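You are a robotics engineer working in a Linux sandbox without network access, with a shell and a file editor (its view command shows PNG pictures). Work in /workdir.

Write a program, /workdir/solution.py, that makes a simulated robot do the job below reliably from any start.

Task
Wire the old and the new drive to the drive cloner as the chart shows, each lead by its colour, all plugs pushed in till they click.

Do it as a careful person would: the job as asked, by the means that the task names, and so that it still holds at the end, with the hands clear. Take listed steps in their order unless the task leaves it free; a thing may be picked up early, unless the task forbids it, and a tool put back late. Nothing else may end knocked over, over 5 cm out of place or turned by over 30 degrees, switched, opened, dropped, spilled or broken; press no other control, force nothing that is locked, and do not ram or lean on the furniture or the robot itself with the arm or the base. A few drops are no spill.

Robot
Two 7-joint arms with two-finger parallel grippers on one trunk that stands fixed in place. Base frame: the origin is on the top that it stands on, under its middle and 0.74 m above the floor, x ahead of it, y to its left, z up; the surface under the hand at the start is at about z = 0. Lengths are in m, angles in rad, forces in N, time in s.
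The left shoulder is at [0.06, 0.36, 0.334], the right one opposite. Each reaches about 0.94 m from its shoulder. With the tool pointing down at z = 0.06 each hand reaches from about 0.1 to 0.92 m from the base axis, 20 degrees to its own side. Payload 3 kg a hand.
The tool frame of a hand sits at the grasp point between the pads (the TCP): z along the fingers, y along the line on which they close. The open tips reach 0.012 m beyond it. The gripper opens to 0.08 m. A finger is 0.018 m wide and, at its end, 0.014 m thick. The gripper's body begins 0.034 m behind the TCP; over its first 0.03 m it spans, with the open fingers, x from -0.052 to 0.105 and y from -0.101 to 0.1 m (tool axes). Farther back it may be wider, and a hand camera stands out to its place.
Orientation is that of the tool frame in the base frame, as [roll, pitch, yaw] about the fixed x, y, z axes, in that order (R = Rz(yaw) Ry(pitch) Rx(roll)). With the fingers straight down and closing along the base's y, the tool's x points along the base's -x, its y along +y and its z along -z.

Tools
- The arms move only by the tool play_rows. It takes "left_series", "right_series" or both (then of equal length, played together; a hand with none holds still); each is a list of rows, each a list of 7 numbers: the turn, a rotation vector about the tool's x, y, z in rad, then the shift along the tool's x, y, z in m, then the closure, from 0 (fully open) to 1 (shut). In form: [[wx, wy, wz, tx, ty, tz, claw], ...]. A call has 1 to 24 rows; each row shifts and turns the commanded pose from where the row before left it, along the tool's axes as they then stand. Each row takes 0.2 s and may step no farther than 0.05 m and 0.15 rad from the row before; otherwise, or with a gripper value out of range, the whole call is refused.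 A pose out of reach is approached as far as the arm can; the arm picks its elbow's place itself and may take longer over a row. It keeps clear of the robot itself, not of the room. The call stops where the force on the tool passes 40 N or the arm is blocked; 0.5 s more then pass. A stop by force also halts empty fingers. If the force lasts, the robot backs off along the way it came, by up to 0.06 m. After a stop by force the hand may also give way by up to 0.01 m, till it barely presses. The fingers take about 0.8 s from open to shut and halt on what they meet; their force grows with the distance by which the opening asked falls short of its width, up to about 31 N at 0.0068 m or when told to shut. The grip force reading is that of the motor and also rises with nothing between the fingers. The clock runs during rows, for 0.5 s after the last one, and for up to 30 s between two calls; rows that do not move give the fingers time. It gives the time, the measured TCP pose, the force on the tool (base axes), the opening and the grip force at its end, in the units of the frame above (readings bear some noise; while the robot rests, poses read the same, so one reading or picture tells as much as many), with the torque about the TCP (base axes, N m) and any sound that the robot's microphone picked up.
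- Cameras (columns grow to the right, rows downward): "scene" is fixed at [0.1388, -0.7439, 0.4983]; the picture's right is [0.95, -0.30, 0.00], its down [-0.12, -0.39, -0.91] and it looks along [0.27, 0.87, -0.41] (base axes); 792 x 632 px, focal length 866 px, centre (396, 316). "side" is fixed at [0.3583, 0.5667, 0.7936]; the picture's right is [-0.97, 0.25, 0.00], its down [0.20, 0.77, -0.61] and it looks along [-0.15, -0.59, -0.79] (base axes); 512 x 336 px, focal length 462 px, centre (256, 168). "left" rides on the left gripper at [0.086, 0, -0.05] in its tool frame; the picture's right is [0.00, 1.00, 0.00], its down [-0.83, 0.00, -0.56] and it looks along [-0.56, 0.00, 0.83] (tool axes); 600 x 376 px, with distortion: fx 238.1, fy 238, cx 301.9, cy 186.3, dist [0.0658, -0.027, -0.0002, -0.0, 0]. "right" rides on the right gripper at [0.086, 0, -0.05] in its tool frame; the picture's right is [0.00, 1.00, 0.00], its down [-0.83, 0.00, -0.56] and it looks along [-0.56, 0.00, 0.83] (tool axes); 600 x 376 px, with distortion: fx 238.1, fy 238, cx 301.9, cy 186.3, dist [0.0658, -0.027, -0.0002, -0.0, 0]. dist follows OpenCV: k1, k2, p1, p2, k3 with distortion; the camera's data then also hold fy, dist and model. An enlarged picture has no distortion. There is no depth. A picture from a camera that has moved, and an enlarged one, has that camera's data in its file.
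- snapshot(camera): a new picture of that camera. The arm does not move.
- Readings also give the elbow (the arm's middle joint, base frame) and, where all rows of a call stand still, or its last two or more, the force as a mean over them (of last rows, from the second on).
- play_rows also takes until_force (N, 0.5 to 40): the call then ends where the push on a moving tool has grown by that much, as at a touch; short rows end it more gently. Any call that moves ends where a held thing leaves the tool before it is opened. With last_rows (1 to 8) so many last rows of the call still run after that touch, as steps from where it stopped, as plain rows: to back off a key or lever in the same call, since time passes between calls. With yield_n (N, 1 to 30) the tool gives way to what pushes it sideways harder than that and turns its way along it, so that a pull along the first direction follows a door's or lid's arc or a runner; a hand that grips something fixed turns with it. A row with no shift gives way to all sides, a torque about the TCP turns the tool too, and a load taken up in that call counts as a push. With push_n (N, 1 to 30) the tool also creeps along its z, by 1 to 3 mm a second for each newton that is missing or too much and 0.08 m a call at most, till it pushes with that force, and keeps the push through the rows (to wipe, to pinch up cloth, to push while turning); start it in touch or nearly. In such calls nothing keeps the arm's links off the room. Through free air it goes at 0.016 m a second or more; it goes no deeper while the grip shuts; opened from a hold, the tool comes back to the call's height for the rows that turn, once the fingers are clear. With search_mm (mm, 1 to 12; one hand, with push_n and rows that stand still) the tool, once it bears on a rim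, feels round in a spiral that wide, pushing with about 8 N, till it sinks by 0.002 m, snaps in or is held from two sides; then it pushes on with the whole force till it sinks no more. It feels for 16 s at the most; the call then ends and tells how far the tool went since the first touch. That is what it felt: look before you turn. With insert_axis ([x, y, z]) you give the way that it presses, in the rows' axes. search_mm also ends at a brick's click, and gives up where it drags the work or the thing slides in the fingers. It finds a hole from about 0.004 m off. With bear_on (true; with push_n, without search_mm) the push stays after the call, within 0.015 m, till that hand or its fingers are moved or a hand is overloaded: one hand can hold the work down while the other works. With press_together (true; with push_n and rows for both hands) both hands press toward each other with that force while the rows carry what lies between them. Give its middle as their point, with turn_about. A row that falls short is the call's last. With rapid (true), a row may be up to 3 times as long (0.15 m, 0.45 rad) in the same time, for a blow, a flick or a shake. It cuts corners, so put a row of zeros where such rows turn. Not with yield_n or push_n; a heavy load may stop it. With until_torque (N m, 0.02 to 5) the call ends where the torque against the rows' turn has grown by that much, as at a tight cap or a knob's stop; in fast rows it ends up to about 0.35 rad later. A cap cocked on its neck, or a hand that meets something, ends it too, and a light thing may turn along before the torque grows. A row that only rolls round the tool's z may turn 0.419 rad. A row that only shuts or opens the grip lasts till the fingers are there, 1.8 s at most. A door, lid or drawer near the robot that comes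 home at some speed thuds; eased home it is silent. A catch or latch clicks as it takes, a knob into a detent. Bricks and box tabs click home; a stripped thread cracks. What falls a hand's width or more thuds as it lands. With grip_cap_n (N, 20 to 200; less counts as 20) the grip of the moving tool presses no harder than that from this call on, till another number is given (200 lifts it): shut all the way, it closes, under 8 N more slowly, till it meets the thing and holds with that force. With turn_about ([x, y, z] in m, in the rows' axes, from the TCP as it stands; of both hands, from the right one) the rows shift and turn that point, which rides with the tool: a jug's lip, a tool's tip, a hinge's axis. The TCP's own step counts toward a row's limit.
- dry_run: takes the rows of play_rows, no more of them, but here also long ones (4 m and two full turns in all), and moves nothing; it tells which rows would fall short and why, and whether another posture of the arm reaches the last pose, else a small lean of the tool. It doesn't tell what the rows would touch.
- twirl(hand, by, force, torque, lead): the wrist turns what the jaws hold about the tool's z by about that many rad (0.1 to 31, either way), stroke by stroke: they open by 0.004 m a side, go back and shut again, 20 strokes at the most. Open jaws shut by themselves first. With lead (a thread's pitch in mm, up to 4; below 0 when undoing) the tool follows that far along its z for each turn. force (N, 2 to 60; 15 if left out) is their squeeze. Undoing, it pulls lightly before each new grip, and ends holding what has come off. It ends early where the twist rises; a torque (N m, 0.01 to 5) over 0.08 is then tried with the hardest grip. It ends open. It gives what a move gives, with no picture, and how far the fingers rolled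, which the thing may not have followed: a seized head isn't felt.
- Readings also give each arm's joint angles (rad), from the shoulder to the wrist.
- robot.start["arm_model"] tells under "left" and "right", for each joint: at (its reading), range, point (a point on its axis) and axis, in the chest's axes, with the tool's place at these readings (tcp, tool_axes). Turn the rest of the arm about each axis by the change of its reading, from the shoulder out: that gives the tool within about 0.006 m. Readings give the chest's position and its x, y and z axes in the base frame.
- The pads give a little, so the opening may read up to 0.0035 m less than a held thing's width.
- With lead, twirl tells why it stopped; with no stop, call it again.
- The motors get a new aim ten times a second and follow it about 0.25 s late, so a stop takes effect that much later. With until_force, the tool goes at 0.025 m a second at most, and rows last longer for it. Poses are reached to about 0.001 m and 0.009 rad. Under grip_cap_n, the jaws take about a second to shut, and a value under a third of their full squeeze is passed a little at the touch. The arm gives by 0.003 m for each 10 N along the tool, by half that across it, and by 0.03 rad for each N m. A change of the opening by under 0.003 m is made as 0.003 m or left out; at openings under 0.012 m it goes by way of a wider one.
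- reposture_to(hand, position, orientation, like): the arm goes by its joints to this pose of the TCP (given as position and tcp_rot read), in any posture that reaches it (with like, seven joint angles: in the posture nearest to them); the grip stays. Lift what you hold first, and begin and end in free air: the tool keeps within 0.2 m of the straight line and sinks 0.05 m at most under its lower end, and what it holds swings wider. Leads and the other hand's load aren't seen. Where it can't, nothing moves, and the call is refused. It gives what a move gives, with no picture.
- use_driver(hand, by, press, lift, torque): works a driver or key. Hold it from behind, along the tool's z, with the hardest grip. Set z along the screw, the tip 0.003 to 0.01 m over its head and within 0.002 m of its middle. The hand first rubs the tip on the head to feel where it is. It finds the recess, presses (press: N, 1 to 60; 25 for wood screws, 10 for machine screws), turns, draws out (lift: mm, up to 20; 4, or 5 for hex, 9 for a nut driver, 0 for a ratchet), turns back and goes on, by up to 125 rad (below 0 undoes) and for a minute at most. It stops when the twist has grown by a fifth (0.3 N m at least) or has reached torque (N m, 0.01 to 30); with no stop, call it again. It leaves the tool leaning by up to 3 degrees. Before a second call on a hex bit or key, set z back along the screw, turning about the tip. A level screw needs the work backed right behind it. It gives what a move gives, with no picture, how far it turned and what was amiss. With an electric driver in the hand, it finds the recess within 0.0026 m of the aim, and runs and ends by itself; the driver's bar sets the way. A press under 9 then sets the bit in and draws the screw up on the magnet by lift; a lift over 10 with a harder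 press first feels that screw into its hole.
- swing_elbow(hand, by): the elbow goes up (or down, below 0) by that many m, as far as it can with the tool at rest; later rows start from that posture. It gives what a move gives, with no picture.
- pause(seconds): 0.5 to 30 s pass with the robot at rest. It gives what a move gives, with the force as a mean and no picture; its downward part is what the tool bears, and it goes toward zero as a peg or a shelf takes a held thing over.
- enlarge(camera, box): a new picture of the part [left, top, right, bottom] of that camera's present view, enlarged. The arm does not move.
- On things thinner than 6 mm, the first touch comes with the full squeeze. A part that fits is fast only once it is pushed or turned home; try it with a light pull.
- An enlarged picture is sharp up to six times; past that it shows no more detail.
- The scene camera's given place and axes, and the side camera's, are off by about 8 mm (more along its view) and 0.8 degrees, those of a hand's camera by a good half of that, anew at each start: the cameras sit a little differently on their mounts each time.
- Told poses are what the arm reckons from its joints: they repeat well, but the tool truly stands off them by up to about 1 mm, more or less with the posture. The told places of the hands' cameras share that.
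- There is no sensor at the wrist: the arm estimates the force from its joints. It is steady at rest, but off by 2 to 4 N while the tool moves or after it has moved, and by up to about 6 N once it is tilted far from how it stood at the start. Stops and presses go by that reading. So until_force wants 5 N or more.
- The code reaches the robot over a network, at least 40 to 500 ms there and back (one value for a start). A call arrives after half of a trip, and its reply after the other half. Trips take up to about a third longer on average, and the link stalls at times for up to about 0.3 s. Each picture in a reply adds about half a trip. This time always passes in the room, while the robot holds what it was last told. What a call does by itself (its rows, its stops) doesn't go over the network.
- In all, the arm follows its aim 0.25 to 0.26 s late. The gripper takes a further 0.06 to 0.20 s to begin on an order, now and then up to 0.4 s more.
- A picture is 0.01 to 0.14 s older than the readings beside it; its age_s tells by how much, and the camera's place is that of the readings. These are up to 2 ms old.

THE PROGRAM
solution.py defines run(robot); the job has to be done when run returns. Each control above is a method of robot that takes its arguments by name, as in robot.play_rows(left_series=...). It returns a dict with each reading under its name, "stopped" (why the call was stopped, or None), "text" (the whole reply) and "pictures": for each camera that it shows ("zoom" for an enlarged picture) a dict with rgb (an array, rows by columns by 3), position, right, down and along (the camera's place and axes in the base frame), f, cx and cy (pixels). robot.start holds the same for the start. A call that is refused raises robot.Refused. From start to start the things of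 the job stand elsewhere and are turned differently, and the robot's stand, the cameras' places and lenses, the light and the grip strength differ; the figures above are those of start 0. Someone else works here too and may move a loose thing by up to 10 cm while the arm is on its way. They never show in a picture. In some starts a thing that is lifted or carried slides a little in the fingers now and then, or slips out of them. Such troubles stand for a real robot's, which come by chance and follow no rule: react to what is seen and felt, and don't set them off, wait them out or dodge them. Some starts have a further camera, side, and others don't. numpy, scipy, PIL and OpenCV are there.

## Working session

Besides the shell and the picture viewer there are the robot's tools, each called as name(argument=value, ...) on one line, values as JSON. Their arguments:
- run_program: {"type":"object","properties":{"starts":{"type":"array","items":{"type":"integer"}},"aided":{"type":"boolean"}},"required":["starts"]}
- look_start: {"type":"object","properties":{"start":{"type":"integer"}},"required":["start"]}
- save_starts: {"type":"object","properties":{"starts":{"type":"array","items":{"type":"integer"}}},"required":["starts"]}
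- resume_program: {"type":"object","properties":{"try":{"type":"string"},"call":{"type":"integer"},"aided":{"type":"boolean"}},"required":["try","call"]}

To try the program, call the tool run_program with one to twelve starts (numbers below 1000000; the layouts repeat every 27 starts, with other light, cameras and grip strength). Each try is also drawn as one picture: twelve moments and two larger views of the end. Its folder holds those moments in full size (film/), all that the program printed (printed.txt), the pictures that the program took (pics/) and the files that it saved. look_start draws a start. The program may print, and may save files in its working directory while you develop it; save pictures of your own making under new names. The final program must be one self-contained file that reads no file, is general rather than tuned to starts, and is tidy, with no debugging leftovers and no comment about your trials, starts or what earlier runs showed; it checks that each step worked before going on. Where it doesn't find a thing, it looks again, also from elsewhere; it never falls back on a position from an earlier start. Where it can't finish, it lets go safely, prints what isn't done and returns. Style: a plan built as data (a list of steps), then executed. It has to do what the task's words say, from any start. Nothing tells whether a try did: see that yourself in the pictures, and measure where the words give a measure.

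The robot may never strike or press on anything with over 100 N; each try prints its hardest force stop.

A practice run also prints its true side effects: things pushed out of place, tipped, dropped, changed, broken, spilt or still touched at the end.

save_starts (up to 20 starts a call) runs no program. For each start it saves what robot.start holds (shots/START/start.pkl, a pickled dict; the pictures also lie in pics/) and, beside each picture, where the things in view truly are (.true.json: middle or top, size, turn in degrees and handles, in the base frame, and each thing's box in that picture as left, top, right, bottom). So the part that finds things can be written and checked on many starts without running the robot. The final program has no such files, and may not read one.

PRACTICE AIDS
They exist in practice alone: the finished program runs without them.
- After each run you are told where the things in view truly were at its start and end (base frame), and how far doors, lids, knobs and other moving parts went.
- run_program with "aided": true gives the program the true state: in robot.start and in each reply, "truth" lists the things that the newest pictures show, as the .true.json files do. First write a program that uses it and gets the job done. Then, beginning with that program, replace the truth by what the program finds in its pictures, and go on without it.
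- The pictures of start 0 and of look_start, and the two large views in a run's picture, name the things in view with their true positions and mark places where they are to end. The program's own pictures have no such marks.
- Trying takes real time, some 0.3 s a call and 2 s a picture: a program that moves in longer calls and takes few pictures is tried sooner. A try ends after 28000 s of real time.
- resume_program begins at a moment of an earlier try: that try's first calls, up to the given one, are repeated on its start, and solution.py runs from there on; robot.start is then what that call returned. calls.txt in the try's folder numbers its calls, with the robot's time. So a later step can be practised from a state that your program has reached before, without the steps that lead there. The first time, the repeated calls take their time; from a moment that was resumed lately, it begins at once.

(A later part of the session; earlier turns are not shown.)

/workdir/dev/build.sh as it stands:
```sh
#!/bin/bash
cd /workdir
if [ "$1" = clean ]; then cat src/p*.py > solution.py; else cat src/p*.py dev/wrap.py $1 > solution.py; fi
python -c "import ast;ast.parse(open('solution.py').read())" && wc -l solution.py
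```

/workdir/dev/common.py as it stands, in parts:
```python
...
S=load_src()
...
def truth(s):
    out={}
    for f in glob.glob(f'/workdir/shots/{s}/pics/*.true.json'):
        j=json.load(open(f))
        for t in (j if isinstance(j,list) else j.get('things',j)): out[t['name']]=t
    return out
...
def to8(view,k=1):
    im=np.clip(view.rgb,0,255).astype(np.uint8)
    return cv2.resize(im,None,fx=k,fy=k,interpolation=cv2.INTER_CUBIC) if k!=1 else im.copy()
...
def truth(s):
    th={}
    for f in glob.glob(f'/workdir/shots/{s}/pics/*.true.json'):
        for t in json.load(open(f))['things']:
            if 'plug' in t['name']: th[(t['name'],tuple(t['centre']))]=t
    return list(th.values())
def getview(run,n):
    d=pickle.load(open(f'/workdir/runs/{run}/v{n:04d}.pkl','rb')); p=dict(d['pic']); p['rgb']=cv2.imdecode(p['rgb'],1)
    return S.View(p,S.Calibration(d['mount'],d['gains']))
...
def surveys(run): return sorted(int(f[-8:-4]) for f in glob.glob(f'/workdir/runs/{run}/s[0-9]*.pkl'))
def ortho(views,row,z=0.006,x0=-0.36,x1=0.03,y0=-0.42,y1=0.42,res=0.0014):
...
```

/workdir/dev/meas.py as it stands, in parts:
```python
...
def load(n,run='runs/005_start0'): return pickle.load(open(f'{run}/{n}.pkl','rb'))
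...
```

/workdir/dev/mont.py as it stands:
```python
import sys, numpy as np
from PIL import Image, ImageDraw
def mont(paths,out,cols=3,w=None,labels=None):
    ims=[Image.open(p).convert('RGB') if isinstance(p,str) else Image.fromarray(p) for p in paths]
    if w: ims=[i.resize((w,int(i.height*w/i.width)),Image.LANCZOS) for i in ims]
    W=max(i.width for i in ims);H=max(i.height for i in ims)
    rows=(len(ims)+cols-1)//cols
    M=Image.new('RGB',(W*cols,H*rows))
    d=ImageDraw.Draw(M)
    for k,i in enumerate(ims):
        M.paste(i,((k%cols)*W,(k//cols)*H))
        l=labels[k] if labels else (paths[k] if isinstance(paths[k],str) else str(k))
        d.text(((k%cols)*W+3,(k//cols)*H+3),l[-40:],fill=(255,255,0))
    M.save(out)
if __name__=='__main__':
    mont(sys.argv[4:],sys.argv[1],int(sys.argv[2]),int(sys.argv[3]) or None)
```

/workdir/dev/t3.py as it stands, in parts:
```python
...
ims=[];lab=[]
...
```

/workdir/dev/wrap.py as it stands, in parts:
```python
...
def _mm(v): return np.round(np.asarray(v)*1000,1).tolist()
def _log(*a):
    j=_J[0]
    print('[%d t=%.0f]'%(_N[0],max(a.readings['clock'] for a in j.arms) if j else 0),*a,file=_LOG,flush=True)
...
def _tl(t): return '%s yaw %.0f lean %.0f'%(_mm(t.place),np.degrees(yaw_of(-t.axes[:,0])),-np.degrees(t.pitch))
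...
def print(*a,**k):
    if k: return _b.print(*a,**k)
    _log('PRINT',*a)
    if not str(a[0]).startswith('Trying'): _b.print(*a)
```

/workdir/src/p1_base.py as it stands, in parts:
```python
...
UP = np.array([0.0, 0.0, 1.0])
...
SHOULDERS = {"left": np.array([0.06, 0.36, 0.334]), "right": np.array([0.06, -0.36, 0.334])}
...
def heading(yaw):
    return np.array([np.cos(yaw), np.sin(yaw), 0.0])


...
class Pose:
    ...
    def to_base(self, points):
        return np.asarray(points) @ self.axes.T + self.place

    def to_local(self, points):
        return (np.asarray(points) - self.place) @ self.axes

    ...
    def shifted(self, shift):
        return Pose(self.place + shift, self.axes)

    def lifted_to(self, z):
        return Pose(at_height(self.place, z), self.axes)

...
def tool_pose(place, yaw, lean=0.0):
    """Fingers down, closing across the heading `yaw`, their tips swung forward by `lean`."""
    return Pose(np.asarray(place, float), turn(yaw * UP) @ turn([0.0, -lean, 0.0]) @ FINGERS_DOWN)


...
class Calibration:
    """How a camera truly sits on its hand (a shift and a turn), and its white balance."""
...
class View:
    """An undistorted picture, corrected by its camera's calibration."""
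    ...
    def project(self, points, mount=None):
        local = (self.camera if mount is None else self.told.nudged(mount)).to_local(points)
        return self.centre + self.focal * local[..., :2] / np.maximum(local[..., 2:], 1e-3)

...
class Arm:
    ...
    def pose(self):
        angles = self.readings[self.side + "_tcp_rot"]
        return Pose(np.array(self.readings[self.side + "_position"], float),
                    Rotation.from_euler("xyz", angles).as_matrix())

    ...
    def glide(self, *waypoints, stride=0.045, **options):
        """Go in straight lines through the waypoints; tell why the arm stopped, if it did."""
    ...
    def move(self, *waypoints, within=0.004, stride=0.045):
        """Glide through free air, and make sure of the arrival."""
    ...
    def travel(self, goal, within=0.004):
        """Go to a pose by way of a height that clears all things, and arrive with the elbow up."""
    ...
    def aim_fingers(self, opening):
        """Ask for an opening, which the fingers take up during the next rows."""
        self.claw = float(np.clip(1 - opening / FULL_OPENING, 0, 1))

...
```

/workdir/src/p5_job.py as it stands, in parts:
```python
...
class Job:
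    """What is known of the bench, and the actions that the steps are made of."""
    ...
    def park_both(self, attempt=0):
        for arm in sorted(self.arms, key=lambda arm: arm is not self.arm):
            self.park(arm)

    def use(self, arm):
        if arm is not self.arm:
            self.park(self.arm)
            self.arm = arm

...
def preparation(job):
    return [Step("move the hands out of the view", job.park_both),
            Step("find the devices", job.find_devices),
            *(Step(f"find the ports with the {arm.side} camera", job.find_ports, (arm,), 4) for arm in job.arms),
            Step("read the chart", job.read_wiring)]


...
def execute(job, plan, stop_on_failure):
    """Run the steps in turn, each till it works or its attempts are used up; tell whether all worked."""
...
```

View /workdir/dev/m1.png

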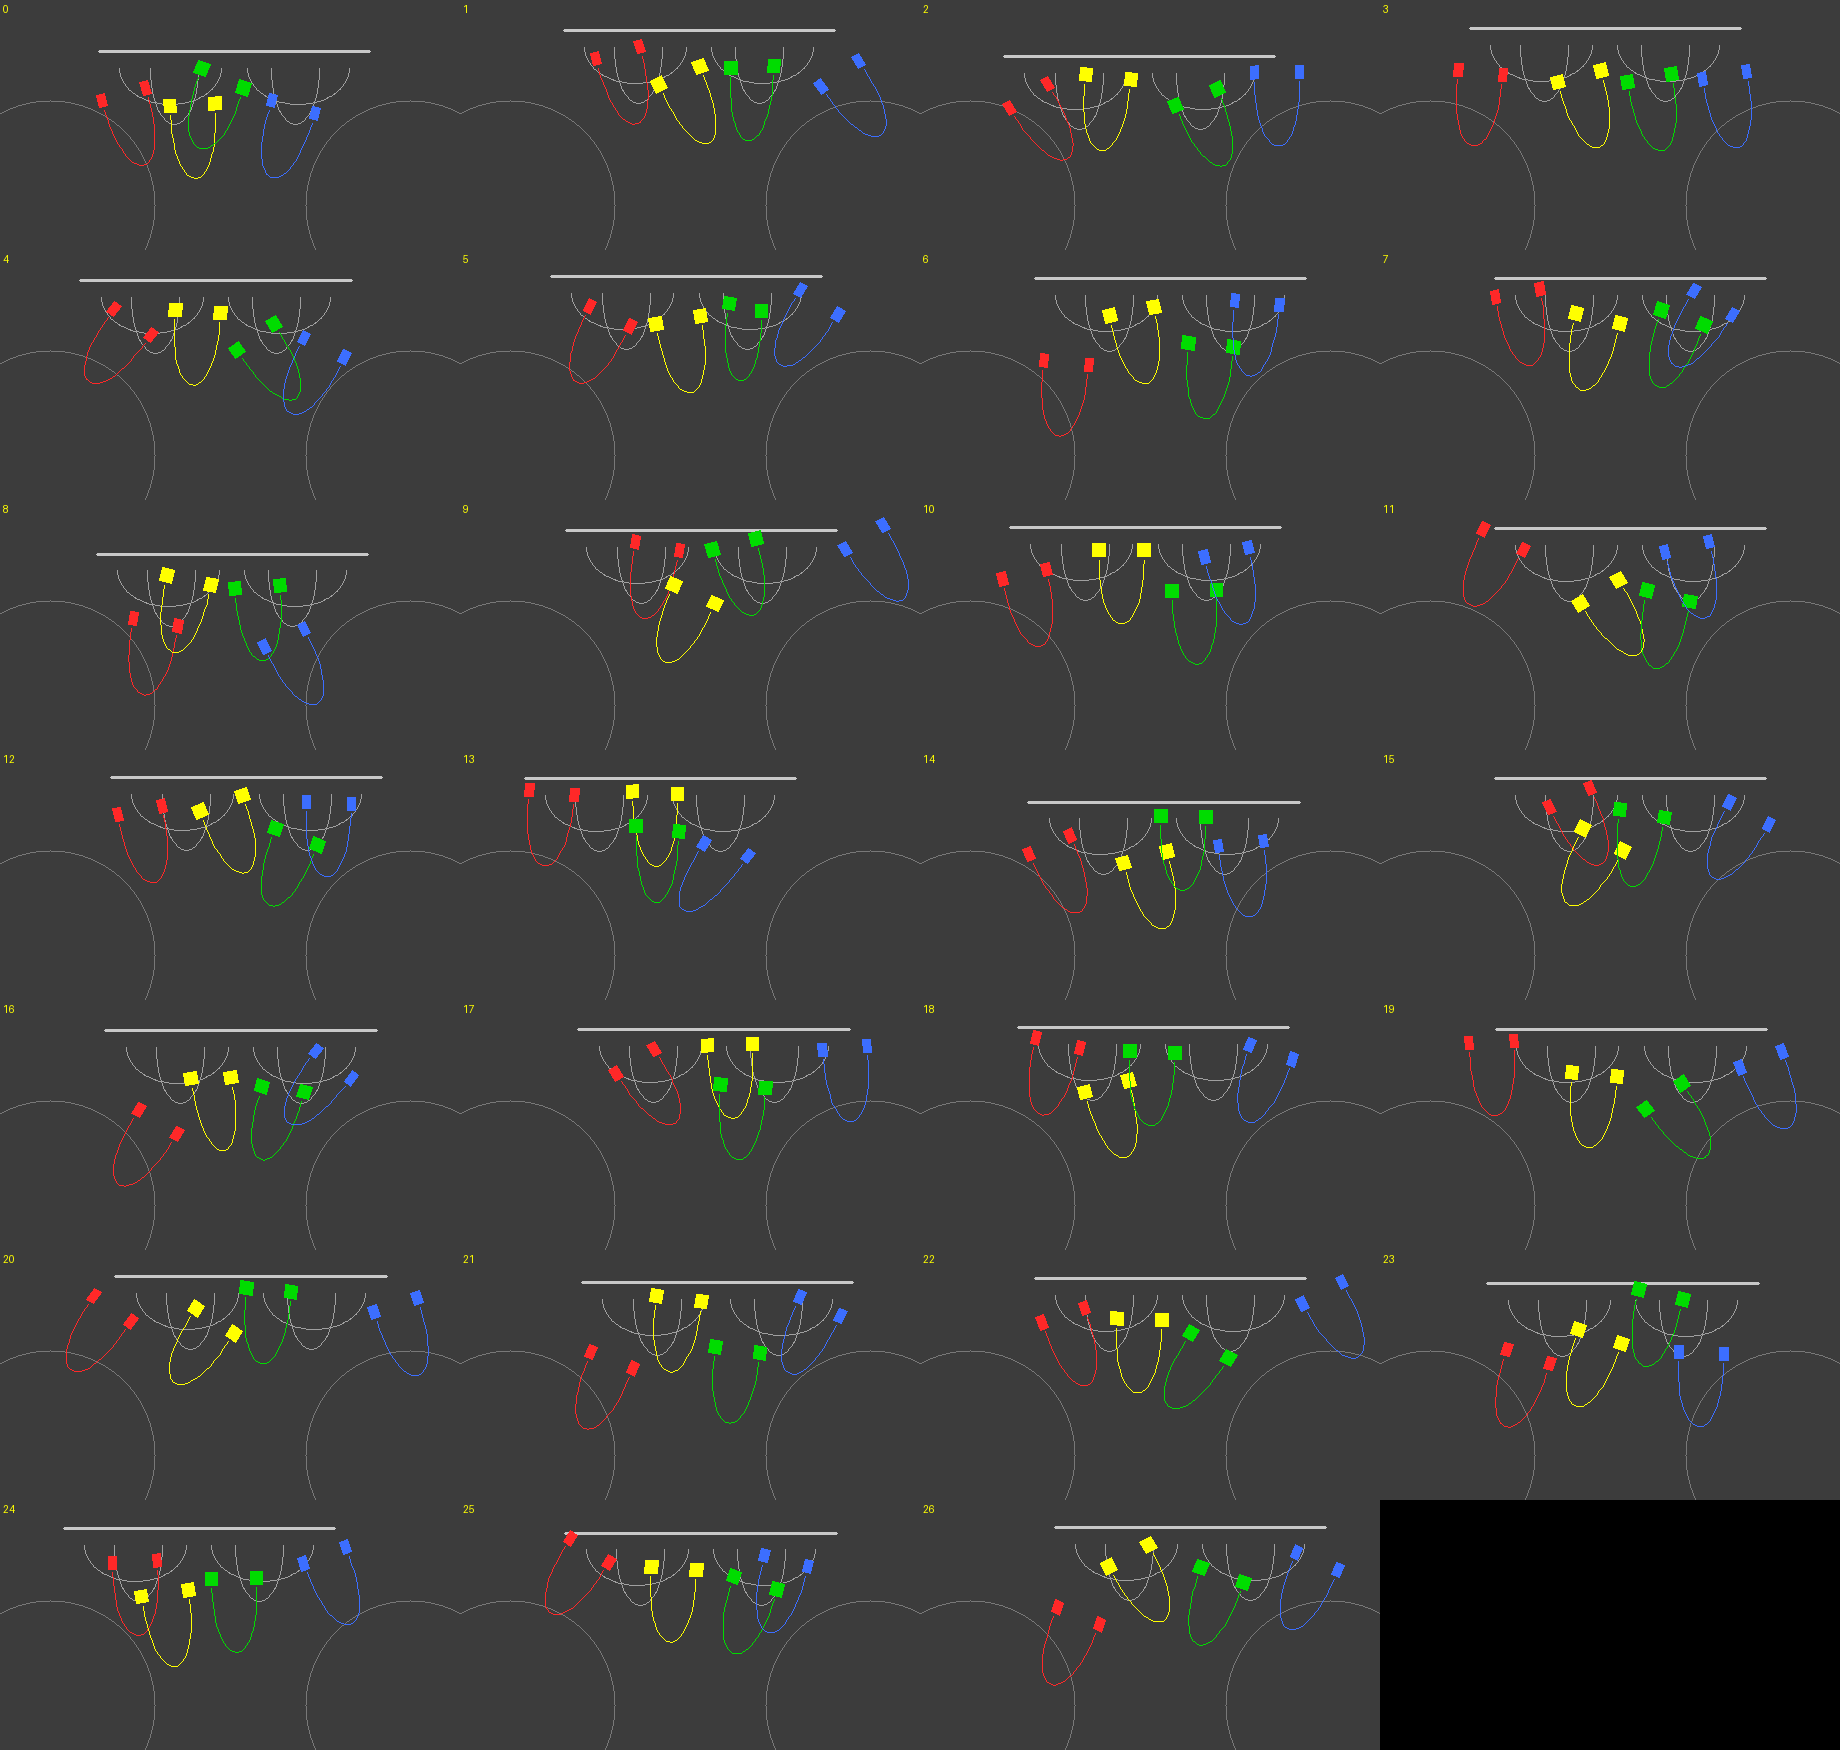

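```bash
cd /workdir/dev && cat > seq.py <<'EOF'
"""seq.py run [first last | n n n ...] : surveys of a try seen from above; near-duplicates are left out"""
from common import *
run=sys.argv[1]; ns=surveys(run)
if len(sys.argv)==4: ns=[n for n in ns if int(sys.argv[2])<=n<=int(sys.argv[3])]
elif len(sys.argv)>2: ns=list(map(int,sys.argv[2:]))
import re
log=open(f'/workdir/runs/{run}/log.txt').read().split('\n')
def plugs(n):
    out=[]; on=False
    for l in log:
        if l.startswith(f'[{n} ') and 'survey' in l: on=True; continue
        if on:
            m=re.search(r'\]\s+(red|yellow|green|blue) \[(.*?)\]',l)
            if not m: break
            out.append(eval(m.group(2)))
    return np.array(out).reshape(-1,3)
keep=[]; last=None
for n in ns:
    p=plugs(n)
    if last is None or not len(p) or not len(last) or np.linalg.norm(p[:,None]-last,axis=2).min(axis=1).max()>5: keep.append(n); last=p
ns=keep; ims=[]
for n in ns:
    d=pickle.load(open(f'/workdir/runs/{run}/s{n:04d}.pkl','rb'))
    ims.append(ortho([getview(run,k) for k in d['views']],S.Pose(*d['row']),x0=-0.3,res=0.0018))
mont(ims,'/workdir/dev/m1.png',4,None,[str(n) for n in ns])
EOF
python seq.py 012_start0
```

```text
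(no output)
```

View /workdir/dev/m1.png

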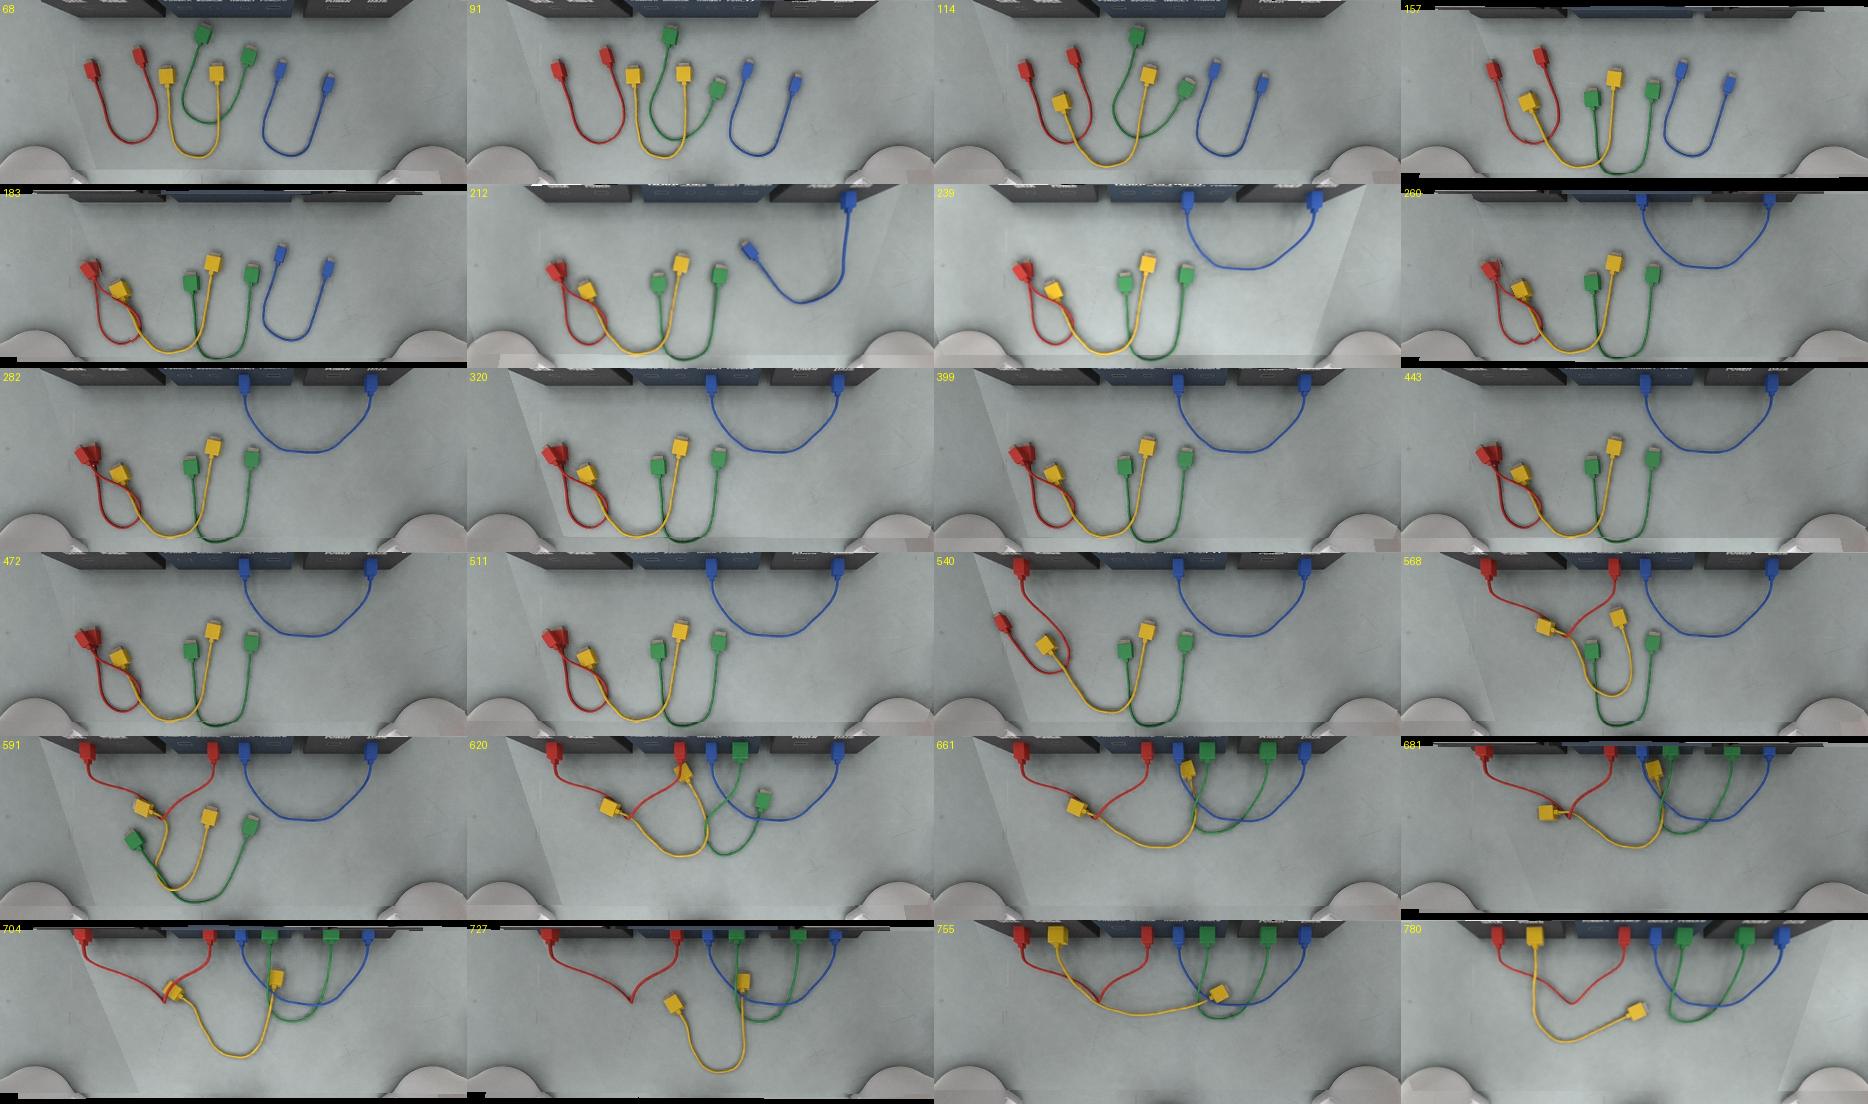

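```bash
cd /workdir && cat > dev/x2.py <<'EOF'

def run(robot):
    job = Job(robot)
    execute(job, preparation(job)[:3], True)
    arm=job.arm; row=job.row
    for yaw in (0,-10,-20,-30,-45,-60,-75,-90):
        y=np.radians(yaw)
        u=-0.2-0.09*np.cos(y)*(yaw!=0)
        d0=0.052*np.cos(y)+0.101*abs(np.sin(y))+0.004
        t=tool_pose(row.to_base([-d0,u,0.0135]),row.yaw+y)
        arm.aim_fingers(0.02)
        arm.travel(t.lifted_to(0.06)); arm.glide(t,stride=0.005,until_force=7)
        st=arm.glide(t.shifted((d0-0.014)*row.axes[:,0]),stride=0.002,until_force=6)
        _log('ENV',yaw,'d0 %.3f'%d0,_mm(row.to_local(arm.pose.place)),bool(st),arm.readings['left_contact_force'],arm.readings['left_ft_torque'])
        arm.glide(t,t.lifted_to(0.1),stride=0.01)
    out=[]
    for arm in job.arms:
        job.use(arm)
        for base in ('own','other'):
            b=SHOULDERS[arm.side]*([1,1,0] if base=='own' else [1,-1,0]); sg=np.sign(b[1])
            for bear in (0,30,60,85):
                dirn=heading(-sg*np.radians(bear))
                for yaw in (-60,-30,0,30,60):
                    t=tool_pose(b+dirn*0.33+0.0135*UP,np.radians(yaw))
                    if yaw==-60 or True:
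                        try: arm.travel(t.lifted_to(0.16),within=0.02)
                        except Setback as e: _log('no travel',arm.side,base,bear,yaw); continue
                    here=arm.pose
                    rows=[[0,0,0,*map(float,(t.place-here.place)@here.axes),0]]+[[0,0,0,*map(float,(-0.01*dirn)@here.axes),0]]*20
                    r=robot.dry_run(**{arm.side+'_series':rows})
                    _log('DRY',arm.side,base,bear,yaw,r['text'].replace('\n',' | ')[:700])
    job.park_both()
EOF
dev/build.sh dev/x2.py
```

```text
1376 solution.py
```

run_program(starts=[13])

```text
start 13: the program ran to its end; ended at 321 s after 259 calls; force stops 0; side effects: none; picture: runs/013_start13/film.png
truly, at the start (base frame, m): yellow power lead middle [0.296, 0.076, 0.008]; yellow plug middle [0.387, 0.115, 0.005], turned -88.0 degrees; yellow plug middle [0.383, 0.025, 0.005], turned -90.0 degrees; red data lead middle [0.293, 0.287, 0.003]; red plug middle [0.39, 0.321, 0.005], turned -96.0 degrees; red plug middle [0.38, 0.231, 0.005], turned -96.0 degrees; blue data lead middle [0.19, -0.027, 0.003]; blue plug middle [0.283, -0.028, 0.005], turned -122.0 degrees; blue plug middle [0.258, -0.116, 0.005], turned -125.0 degrees; green power lead middle [0.22, 0.071, 0.003]; green plug middle [0.318, 0.108, 0.005], turned -90.0 degrees; green plug middle [0.307, 0.022, 0.005], turned -93.0 degrees; wiring chart middle [0.644, 0.05, 0.133], turned -90.0 degrees
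truly, at the end (base frame, m): yellow power lead middle [0.296, 0.076, 0.008]; yellow plug middle [0.387, 0.115, 0.005], turned -88.0 degrees; yellow plug middle [0.383, 0.025, 0.005], turned -90.0 degrees; red data lead middle [0.293, 0.287, 0.003]; red plug middle [0.39, 0.321, 0.005], turned -96.0 degrees; red plug middle [0.38, 0.231, 0.005], turned -96.0 degrees; blue data lead middle [0.19, -0.027, 0.003]; blue plug middle [0.283, -0.028, 0.005], turned -122.0 degrees; blue plug middle [0.258, -0.116, 0.005], turned -125.0 degrees; green power lead middle [0.22, 0.071, 0.003]; green plug middle [0.318, 0.108, 0.005], turned -90.0 degrees; green plug middle [0.307, 0.022, 0.005], turned -93.0 degrees; thumb nut middle [0.235, -0.646, 0.102], turned -90.0 degrees; thumb nut middle [0.195, -0.606, 0.102], turned -90.0 degrees; fan guard middle [0.215, -0.626, 0.091], turned -90.0 degrees; new filter middle [0.215, -0.626, 0.083], turned -90.0 degrees
```

```bash
cd /workdir && grep ENV runs/013_start13/log.txt; grep -c DRY runs/013_start13/log.txt; grep 'no travel' runs/013_start13/log.txt; grep DRY runs/013_start13/log.txt | sed -n '1p;3p;23p;33p'
```

```text
[33 t=39] ENV 0 d0 0.056 [-50.7, -199.4, 13.2] True [0.0, 0.3, 0.4] [0.19, 0.03, 0.13]
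[40 t=51] ENV -10 d0 0.073 [-52.4, -289.7, 14.3] True [-3.7, 1.3, 0.7] [0.08, -0.47, -0.11]
[47 t=65] ENV -20 d0 0.087 [-49.3, -285.3, 13.3] True [-2.6, -0.4, 0.8] [0.14, -0.22, 0.1]
[54 t=79] ENV -30 d0 0.100 [-63.3, -277.4, 14.0] True [-1.3, 1.0, -0.3] [0.04, -0.08, -0.11]
[62 t=93] ENV -45 d0 0.112 [-80.7, -263.4, 13.0] True [-3.6, 0.0, 0.2] [0.11, -0.55, 0.02]
[70 t=106] ENV -60 d0 0.117 [-92.9, -245.0, 13.5] True [-2.9, -0.3, 2.2] [0.17, -0.29, 0.06]
[78 t=118] ENV -75 d0 0.115 [-99.4, -223.5, 13.2] True [-2.0, -0.2, -1.0] [0.15, 0.03, -0.08]
[85 t=129] ENV -90 d0 0.105 [-99.5, -200.1, 13.3] True [-1.8, 1.6, 0.6] [-0.16, -0.33, 0.11]
75
[130 t=214] no travel left other 85 0
[133 t=216] no travel left other 85 30
[136 t=219] no travel left other 85 60
[178 t=306] no travel right other 85 -60
[181 t=308] no travel right other 85 -30
[88 t=136] DRY left own 0 -60 left hand would fall short: row 16, 17, 18, 19, 20, 21 (row 16: the arm would meet the robot's body; short by 0.013 m and 0.0 rad; no clear posture reaches the last pose from here)
[90 t=139] DRY left own 0 0 left hand would fall short: row 14, 15, 16, 17, 18, 19, 20, 21 (row 14: joint 4, 6 at its end (1 is at the shoulder); short by 0.012 m and 0.0 rad; no clear posture reaches the last pose from here)
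[112 t=181] DRY left other 0 0 left hand would fall short: row 12, 13, 14, 15, 16, 17, 18, 19, 20, 21 (row 12: the arm would meet the other arm; short by 0.01 m and 0.0 rad; no clear posture reaches the last pose from here)
[123 t=200] DRY left other 60 0 left hand would fall short: row 15, 16, 17, 18, 19, 20, 21 (row 15: the arm would meet the robot's body; short by 0.004 m and 0.0 rad; no clear posture reaches the last pose from here)
```

```bash
cd /workdir && python - <<'EOF'
import re
for l in open('runs/013_start13/log.txt'):
    if 'DRY' in l:
        a=l.split(); m=re.search(r'\(row (\d+): (.*?); short by ([\d.]+)',l)
        if a[3]=='left' or a[4]=='other':
            print(a[3:7], 'limit %.3f'%(0.33-0.01*(int(m.group(1))-1)+float(m.group(3))) if m else 'none', m.group(2)[:40] if m else '')
EOF
```

```text
['left', 'own', '0', '-60'] limit 0.193 the arm would meet the robot's body
['left', 'own', '0', '-30'] limit 0.189 the arm would meet the robot's body
['left', 'own', '0', '0'] limit 0.212 joint 4, 6 at its end (1 is at the shoul
['left', 'own', '0', '30'] limit 0.194 the arm would meet the robot's body
['left', 'own', '0', '60'] limit 0.190 the arm would meet the robot's body
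['left', 'own', '30', '-60'] limit 0.194 the arm would meet the robot's body
['left', 'own', '30', '-30'] limit 0.214 the arm would meet the robot's body
['left', 'own', '30', '0'] limit 0.196 the arm would meet the robot's body
['left', 'own', '30', '30'] limit 0.193 the arm would meet the robot's body
['left', 'own', '30', '60'] limit 0.205 the arm would meet the robot's body
['left', 'own', '60', '-60'] limit 0.215 the arm would meet the robot's body
['left', 'own', '60', '-30'] limit 0.193 the arm would meet the robot's body
['left', 'own', '60', '0'] limit 0.195 the arm would meet the robot's body
['left', 'own', '60', '30'] limit 0.205 the arm would meet the robot's body
['left', 'own', '60', '60'] limit 0.192 the arm would meet the robot's body
['left', 'own', '85', '-60'] limit 0.474 the arm would meet the robot's body
['left', 'own', '85', '-30'] limit 0.333 the arm would meet the robot's body
['left', 'own', '85', '0'] limit 0.461 the arm would meet the robot's body
['left', 'own', '85', '30'] limit 0.467 the arm would meet the robot's body
['left', 'own', '85', '60'] limit 0.469 the arm would meet the robot's body
['left', 'other', '0', '-60'] limit 0.188 the arm would meet the robot's body
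['left', 'other', '0', '-30'] limit 0.195 the arm would meet the robot's body
['left', 'other', '0', '0'] limit 0.230 the arm would meet the other arm
['left', 'other', '0', '30'] limit 0.188 the arm would meet the robot's body
['left', 'other', '0', '60'] limit 0.276 the arm would meet the other arm
['left', 'other', '30', '-60'] limit 0.209 the arm would meet the robot's body
['left', 'other', '30', '-30'] limit 0.191 the arm would meet the robot's body
['left', 'other', '30', '0'] limit 0.196 the arm would meet the robot's body
['left', 'other', '30', '30'] limit 0.214 the arm would meet the robot's body
['left', 'other', '30', '60'] limit 0.194 the arm would meet the robot's body
['left', 'other', '60', '-60'] limit 0.191 the arm would meet the robot's body
['left', 'other', '60', '-30'] limit 0.209 the arm would meet the robot's body
['left', 'other', '60', '0'] limit 0.194 the arm would meet the robot's body
['left', 'other', '60', '30'] limit 0.195 the arm would meet the robot's body
['left', 'other', '60', '60'] limit 0.214 the arm would meet the robot's body
['left', 'other', '85', '-60'] limit 0.438 the arm would meet the robot's body
['left', 'other', '85', '-30'] limit 0.466 the arm would meet the robot's body
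['right', 'other', '0', '-60'] limit 0.276 the arm would meet the other arm
['right', 'other', '0', '-30'] limit 0.190 the arm would meet the robot's body
['right', 'other', '0', '0'] limit 0.230 the arm would meet the other arm
['right', 'other', '0', '30'] limit 0.195 the arm would meet the robot's body
['right', 'other', '0', '60'] limit 0.186 the arm would meet the robot's body
['right', 'other', '30', '-60'] limit 0.192 the arm would meet the robot's body
['right', 'other', '30', '-30'] limit 0.214 the arm would meet the robot's body
['right', 'other', '30', '0'] limit 0.195 the arm would meet the robot's body
['right', 'other', '30', '30'] limit 0.191 the arm would meet the robot's body
['right', 'other', '30', '60'] limit 0.207 the arm would meet the robot's body
['right', 'other', '60', '-60'] limit 0.220 the arm would meet the robot's body
['right', 'other', '60', '-30'] limit 0.195 the arm would meet the robot's body
['right', 'other', '60', '0'] limit 0.193 the arm would meet the robot's body
['right', 'other', '60', '30'] limit 0.209 the arm would meet the robot's body
['right', 'other', '60', '60'] limit 0.193 the arm would meet the robot's body
['right', 'other', '85', '0'] limit 0.449 the arm would meet the robot's body
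['right', 'other', '85', '30'] limit 0.466 the arm would meet the robot's body
['right', 'other', '85', '60'] limit 0.320 the arm would meet the robot's body
```

```bash
cd /workdir && cat > dev/x3.py <<'EOF'

def run(robot):
    job = Job(robot)
    job.park_both()
    arm=job.arm
    for y in (0.12,0.06,0.0,-0.06,-0.12):
        for yaw in (-60,0,60):
            t=tool_pose([0.26,y,0.0135],np.radians(yaw))
            arm.travel(t.lifted_to(0.16),within=0.02)
            here=arm.pose
            rows=[[0,0,0,*map(float,(t.place-here.place)@here.axes),0]]+[[0,0,0,*map(float,np.array([-0.01,0,0])@here.axes),0]]*20
            r=robot.dry_run(**{arm.side+'_series':rows})
            _log('DRY',arm.side,'mid',y,yaw,r['text'].replace('\n',' | ')[:700])
    b=SHOULDERS['left']*[1,1,0]
    for rad in (0.225,0.25,0.28):
        for bear in (0,30,60):
            for yaw in (-50,0,50):
                t=tool_pose(b+heading(-np.radians(bear))*rad+0.04*UP,np.radians(yaw))
                t0=arm.readings['clock']
                try:
                    arm.travel(t.lifted_to(0.095)); arm.move(t,within=0.001,stride=0.02)
                    j=arm.readings['left_joint angles']; f=arm.readings['left_contact_force']
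                    arm.move(t.lifted_to(0.064),tool_pose([0.31,0.025,0.064],0),stride=0.025)
                    _log('OWN',rad,bear,yaw,'ok %.1f'%(arm.readings['clock']-t0),j,f)
                except Setback as e: _log('OWN',rad,bear,yaw,'FAIL',e,_tl(arm.pose),arm.readings['left_joint angles'])
    job.park_both()
EOF
dev/build.sh dev/x3.py
```

```text
1370 solution.py
```

run_program(starts=[13])

```text
start 13: the program ran to its end; ended at 302 s after 195 calls; force stops 3, the hardest at 97 N; side effects: none; picture: runs/014_start13/film.png
truly, at the start (base frame, m): yellow power lead middle [0.296, 0.076, 0.008]; yellow plug middle [0.387, 0.115, 0.005], turned -88.0 degrees; yellow plug middle [0.383, 0.025, 0.005], turned -90.0 degrees; red data lead middle [0.293, 0.287, 0.003]; red plug middle [0.39, 0.321, 0.005], turned -96.0 degrees; red plug middle [0.38, 0.231, 0.005], turned -96.0 degrees; blue data lead middle [0.19, -0.027, 0.003]; blue plug middle [0.283, -0.028, 0.005], turned -122.0 degrees; blue plug middle [0.258, -0.116, 0.005], turned -125.0 degrees; green power lead middle [0.22, 0.071, 0.003]; green plug middle [0.318, 0.108, 0.005], turned -90.0 degrees; green plug middle [0.307, 0.022, 0.005], turned -93.0 degrees; wiring chart middle [0.644, 0.05, 0.133], turned -90.0 degrees
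truly, at the end (base frame, m): yellow power lead middle [0.296, 0.076, 0.008]; yellow plug middle [0.387, 0.115, 0.005], turned -88.0 degrees; yellow plug middle [0.383, 0.025, 0.005], turned -90.0 degrees; red data lead middle [0.293, 0.287, 0.003]; red plug middle [0.39, 0.321, 0.005], turned -96.0 degrees; red plug middle [0.38, 0.231, 0.005], turned -96.0 degrees; blue data lead middle [0.19, -0.027, 0.003]; blue plug middle [0.283, -0.028, 0.005], turned -122.0 degrees; blue plug middle [0.258, -0.116, 0.005], turned -125.0 degrees; green power lead middle [0.22, 0.071, 0.003]; green plug middle [0.318, 0.108, 0.005], turned -90.0 degrees; green plug middle [0.307, 0.022, 0.005], turned -93.0 degrees; thumb nut middle [0.235, -0.646, 0.102], turned -90.0 degrees; thumb nut middle [0.195, -0.606, 0.102], turned -90.0 degrees; fan guard middle [0.215, -0.626, 0.091], turned -90.0 degrees; new filter middle [0.215, -0.626, 0.083], turned -90.0 degrees
```

```bash
cd /workdir && python - <<'EOF'
import re
for l in open('runs/014_start13/log.txt'):
    if 'DRY' in l:
        a=l.split(); m=re.search(r'\(row (\d+): (.*?); short by ([\d.]+)',l)
        print(a[3:7], 'limit %.3f'%(0.26-0.01*(int(m.group(1))-1)+float(m.group(3))) if m else 'none', m.group(2)[:40] if m else '')
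EOF
grep OWN runs/014_start13/log.txt | cut -d' ' -f3-
```

```text
['left', 'mid', '0.12', '-60'] none 
['left', 'mid', '0.12', '0'] none 
['left', 'mid', '0.12', '60'] limit 0.079 the arm would meet the robot's body
['left', 'mid', '0.06', '-60'] limit 0.135 the arm would meet the robot's body
['left', 'mid', '0.06', '0'] limit 0.069 the arm would meet the robot's body
['left', 'mid', '0.06', '60'] limit 0.089 the arm would meet the robot's body
['left', 'mid', '0.0', '-60'] limit 0.128 the arm would meet the robot's body
['left', 'mid', '0.0', '0'] limit 0.144 the arm would meet the robot's body
['left', 'mid', '0.0', '60'] limit 0.149 the arm would meet the robot's body
['left', 'mid', '-0.06', '-60'] limit 0.088 the arm would meet the robot's body
['left', 'mid', '-0.06', '0'] limit 0.070 the arm would meet the robot's body
['left', 'mid', '-0.06', '60'] limit 0.136 the arm would meet the robot's body
['left', 'mid', '-0.12', '-60'] limit 0.079 the arm would meet the robot's body
['left', 'mid', '-0.12', '0'] limit 0.080 the arm would meet the robot's body
['left', 'mid', '-0.12', '60'] limit 0.109 the arm would meet the robot's body
OWN 0.225 0 -50 FAIL the left arm does not reach [0.31  0.025 0.064] [298.1, 174.9, 61.0] yaw -22 lean 1 [1.574, 0.595, -1.134, 2.648, -1.897, -0.567, 2.089]
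OWN 0.225 0 0 FAIL the left arm stopped in row 2 (left hand): the arm was blocked (arm near the robot's body); the commanded pose is now the measured one [285.4, 359.4, 68.3] yaw -0 lean -0 [0.881, 0.291, -1.155, 2.852, -2.121, -0.314, 1.88]
OWN 0.225 0 50 FAIL the left arm does not reach [0.285 0.36  0.16 ] [283.7, 361.3, 126.0] yaw 3 lean 1 [1.511, 0.443, -1.794, 2.855, -2.231, -0.572, 2.07]
OWN 0.225 30 -50 FAIL the left arm does not reach [0.31  0.025 0.064] [274.8, 171.5, 66.9] yaw -32 lean 1 [2.861, -0.588, -1.922, 2.707, 1.881, -0.569, -1.634]
OWN 0.225 30 0 FAIL the left arm does not reach [0.31  0.025 0.064] [274.7, 172.3, 66.3] yaw 0 lean -0 [2.85, -0.602, -1.916, 2.709, 1.871, -0.579, -1.063]
OWN 0.225 30 50 FAIL the left arm does not reach [0.31  0.025 0.064] [274.3, 172.9, 66.6] yaw 32 lean -0 [2.852, -0.593, -1.915, 2.714, 1.869, -0.574, -0.494]
OWN 0.225 60 -50 FAIL the left arm does not reach [0.173 0.165 0.095] [171.2, 165.2, 99.9] yaw -50 lean 0 [2.855, -0.517, -1.531, 2.896, 2.0, -0.571, -1.613]
OWN 0.225 60 0 ok 12.7 [0.813, 0.253, 0.548, 2.864, 2.018, -0.14, -0.67] [0.1, 0.2, 0.1]
OWN 0.225 60 50 ok 8.9 [0.822, 0.26, 0.522, 2.841, 2.112, -0.145, 0.089] [-0.6, 0.3, 1.2]
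OWN 0.25 0 -50 ok 11.4 [-0.349, 0.321, 0.614, 2.765, 2.098, -0.218, -2.735] [0.5, -0.6, 2.2]
OWN 0.25 0 0 FAIL the left arm does not reach [0.31  0.025 0.064] [309.5, 176.2, 65.6] yaw 0 lean 0 [2.864, -0.592, -2.019, 2.601, 1.974, -0.569, -1.274]
OWN 0.25 0 50 FAIL the left arm does not reach [0.31  0.025 0.064] [309.5, 175.7, 65.8] yaw 22 lean -0 [2.862, -0.599, -2.014, 2.597, 1.974, -0.578, -0.887]
OWN 0.25 30 -50 FAIL the left arm does not reach [0.31  0.025 0.064] [287.2, 170.6, 66.5] yaw -34 lean 1 [2.862, -0.583, -1.955, 2.672, 1.909, -0.559, -1.726]
OWN 0.25 30 0 FAIL the left arm does not reach [0.31  0.025 0.064] [286.9, 172.5, 66.5] yaw -0 lean 0 [2.855, -0.592, -1.95, 2.672, 1.908, -0.567, -1.141]
OWN 0.25 30 50 FAIL the left arm does not reach [0.31  0.025 0.064] [286.8, 172.0, 66.9] yaw 34 lean -0 [2.848, -0.597, -1.939, 2.679, 1.888, -0.576, -0.518]
OWN 0.25 60 -50 FAIL the left arm does not reach [0.185 0.143 0.095] [184.9, 145.6, 114.0] yaw -50 lean 0 [2.866, -0.452, -1.576, 2.777, 2.192, -0.567, -1.859]
OWN 0.25 60 0 FAIL the left arm does not reach [0.185 0.143 0.095] [185.8, 145.7, 113.4] yaw 0 lean 0 [2.854, -0.464, -1.564, 2.786, 2.166, -0.571, -0.963]
OWN 0.25 60 50 FAIL the left arm does not reach [0.185 0.143 0.095] [185.8, 145.8, 114.4] yaw 50 lean -1 [2.855, -0.461, -1.573, 2.775, 2.196, -0.571, -0.127]
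OWN 0.28 0 -50 FAIL the left arm does not reach [0.34  0.36  0.095] [339.6, 360.2, 116.4] yaw -50 lean -0 [0.824, -0.469, -1.131, 3.03, -0.946, 0.527, -0.255]
OWN 0.28 0 0 ok 11.5 [-1.588, -0.536, 2.026, 2.88, 1.559, 0.471, -1.056] [-0.5, 0.9, 2.1]
OWN 0.28 0 50 FAIL the left arm stopped in row 3 (left hand): the force on the tool passed its limit at 97 N (the readings are from after the stop); the commanded pose is now the measured one [339.9, 359.7, 44.0] yaw 50 lean -0 [-1.585, -0.496, 2.007, 2.89, 1.52, 0.447, -0.169]
OWN 0.28 30 -50 ok 8.9 [-1.089, -0.513, 2.04, 2.882, 1.567, 0.452, -1.426] [0.0, 1.8, 3.4]
OWN 0.28 30 0 ok 8.4 [-1.096, -0.513, 2.042, 2.878, 1.553, 0.454, -0.546] [0.2, -0.3, 1.5]
OWN 0.28 30 50 ok 8.2 [-1.079, -0.524, 2.033, 2.88, 1.552, 0.463, 0.335] [0.7, -1.7, 0.6]
OWN 0.28 60 -50 ok 10.2 [-0.56, -0.511, 2.037, 2.882, 1.546, 0.45, -0.887] [-2.1, 0.6, 1.1]
OWN 0.28 60 0 ok 8.3 [-0.555, -0.525, 2.035, 2.88, 1.557, 0.464, -0.016] [-2.5, -1.3, 1.6]
OWN 0.28 60 50 ok 8.7 [-0.564, -0.518, 2.035, 2.878, 1.552, 0.463, 0.857] [-3.2, 1.7, 1.5]
```

```bash
cd /workdir/dev && python - <<'EOF'
from common import *
for s in range(27):
    for t in truth(s):
        c=np.array(t['centre']); r=np.hypot(c[0]-.06,abs(c[1])-.36)
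        if r<0.235 or c[0]<0.19 or abs(c[1])>0.36: print(s,t['name'],c,t['yaw']+90,'r %.3f'%r)
EOF
```

```text
0 red plug [0.269 0.256 0.005] 16.0 r 0.233
2 red plug [0.254 0.281 0.005] 32.0 r 0.209
4 blue plug [ 0.255 -0.229  0.005] -26.0 r 0.235
8 blue plug [ 0.177 -0.069  0.005] 25.0 r 0.314
9 blue plug [ 0.42  -0.386  0.005] 32.0 r 0.361
14 red plug [0.262 0.242 0.005] 24.0 r 0.234
20 blue plug [ 0.374 -0.374  0.005] 18.0 r 0.314
22 blue plug [ 0.406 -0.384  0.005] 29.0 r 0.347
26 blue plug [ 0.33  -0.376  0.005] -23.0 r 0.270
```

```bash
cd /workdir/dev && python - <<'EOF'
from common import *
ims=[];lab=[]
for s in (9,22,26,20,11,25,19,3,1):
    d=pickle.load(open(f'/workdir/shots/{s}/start.pkl','rb'))
    vs=[]
    for k in ('left','right'):
        p=d['pictures'][k]
        K=np.array([[p['f'],0,p['cx']],[0,p.get('fy',p['f']),p['cy']],[0,0,1]])
        q=dict(p); q['rgb']=cv2.undistort(np.asarray(p['rgb']),K,np.array(p.get('dist',[0]*5),float))
        vs.append(S.View(q,S.Calibration()))
    xs,ys=np.arange(0.6,0.1,-0.0022),np.arange(0.68,-0.68,-0.0022)
    g=np.stack([*np.meshgrid(xs,ys,indexing='ij'),np.zeros((len(xs),len(ys)))],-1)
    im=np.zeros((*g.shape[:2],3),np.uint8)
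    for v,m in zip(vs,(g[...,1]>0,g[...,1]<=0)):
        px=v.project(g).astype(np.float32); w=cv2.remap(np.clip(v.rgb,0,255).astype(np.uint8),px[...,0],px[...,1],cv2.INTER_LINEAR); im[m]=w[m]
    for y in (-.5,-.4,.4,.5): cv2.line(im,(int((0.68-y)/.0022),0),(int((0.68-y)/.0022),300),(255,255,255),1)
    for x in (.3,.4): cv2.line(im,(0,int((0.6-x)/.0022)),(700,int((0.6-x)/.0022)),(255,255,255),1)
    ims.append(im);lab.append(str(s))
mont(ims,'m1.png',3,None,lab)
EOF
```

```text
(no output)
```

View /workdir/dev/m1.png

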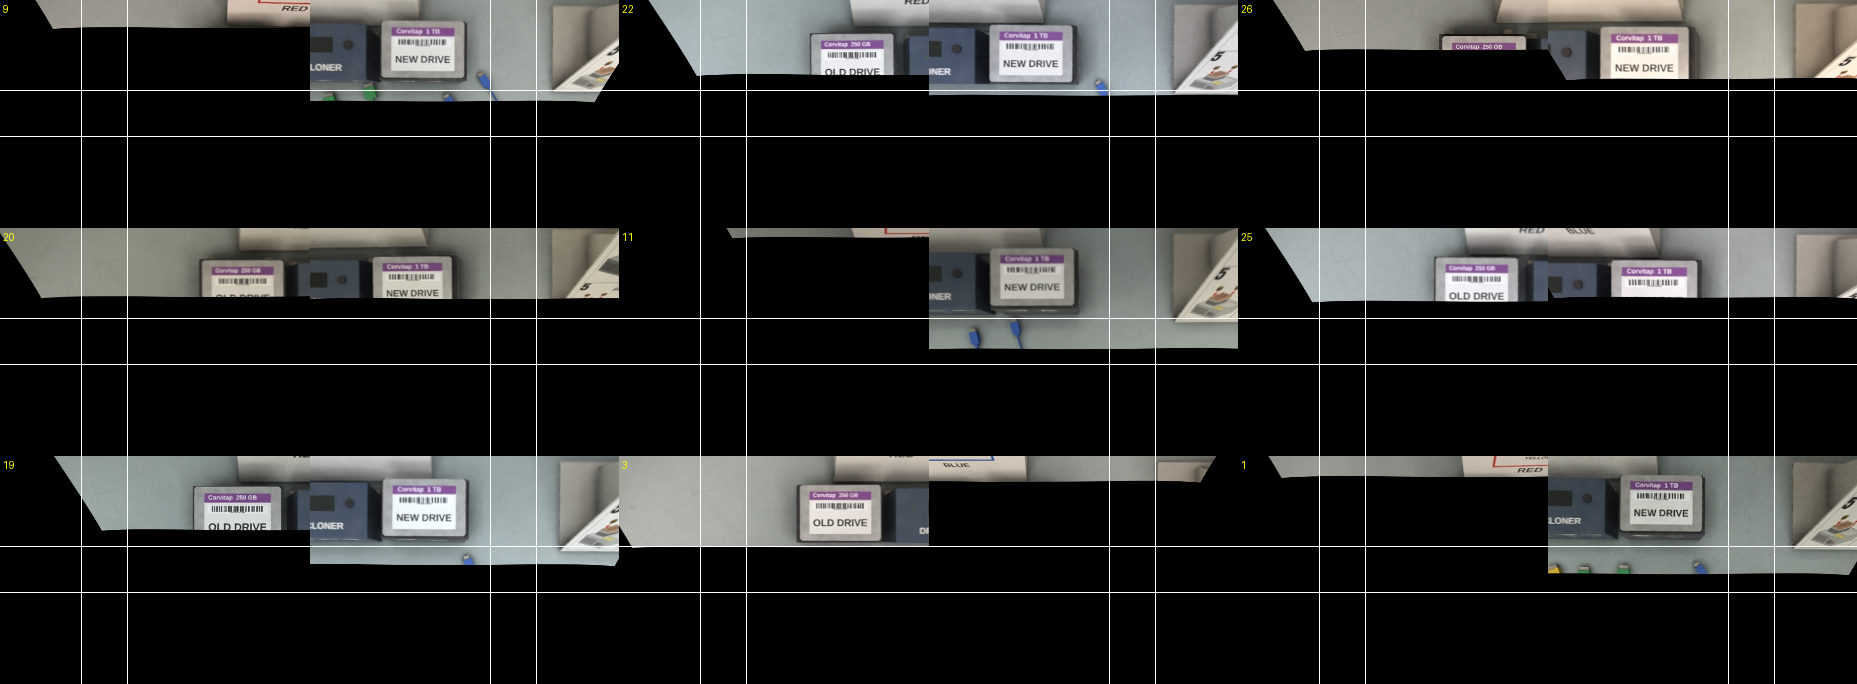

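```bash
cd /workdir/dev && python - <<'EOF'
from common import *
ims=[];lab=[]
for s in (11,25,20,13,19,3):
    d=pickle.load(open(f'/workdir/shots/{s}/start.pkl','rb'))
    p=d['pictures']['scene']; v=S.View(p,S.Calibration()); im=to8(v)
    for y in (.3,.4,.5,.6):
        q=v.project(np.array([[.2,y,0],[.45,y,0]])).astype(int); cv2.line(im,tuple(q[0].tolist()),tuple(q[1].tolist()),(255,255,255),1)
    for x in (.2,.3,.4):
        q=v.project(np.array([[x,.3,0],[x,.6,0]])).astype(int); cv2.line(im,tuple(q[0].tolist()),tuple(q[1].tolist()),(255,255,0),1)
    c=v.project(np.array([.32,.42,0.03])).astype(int)
    im=im[max(c[1]-110,0):c[1]+90,max(c[0]-150,0):c[0]+150]
    ims.append(cv2.resize(im,(600,400),interpolation=cv2.INTER_CUBIC));lab.append(str(s))
mont(ims,'m1.png',3,None,lab)
EOF
```

```text
(no output)
```

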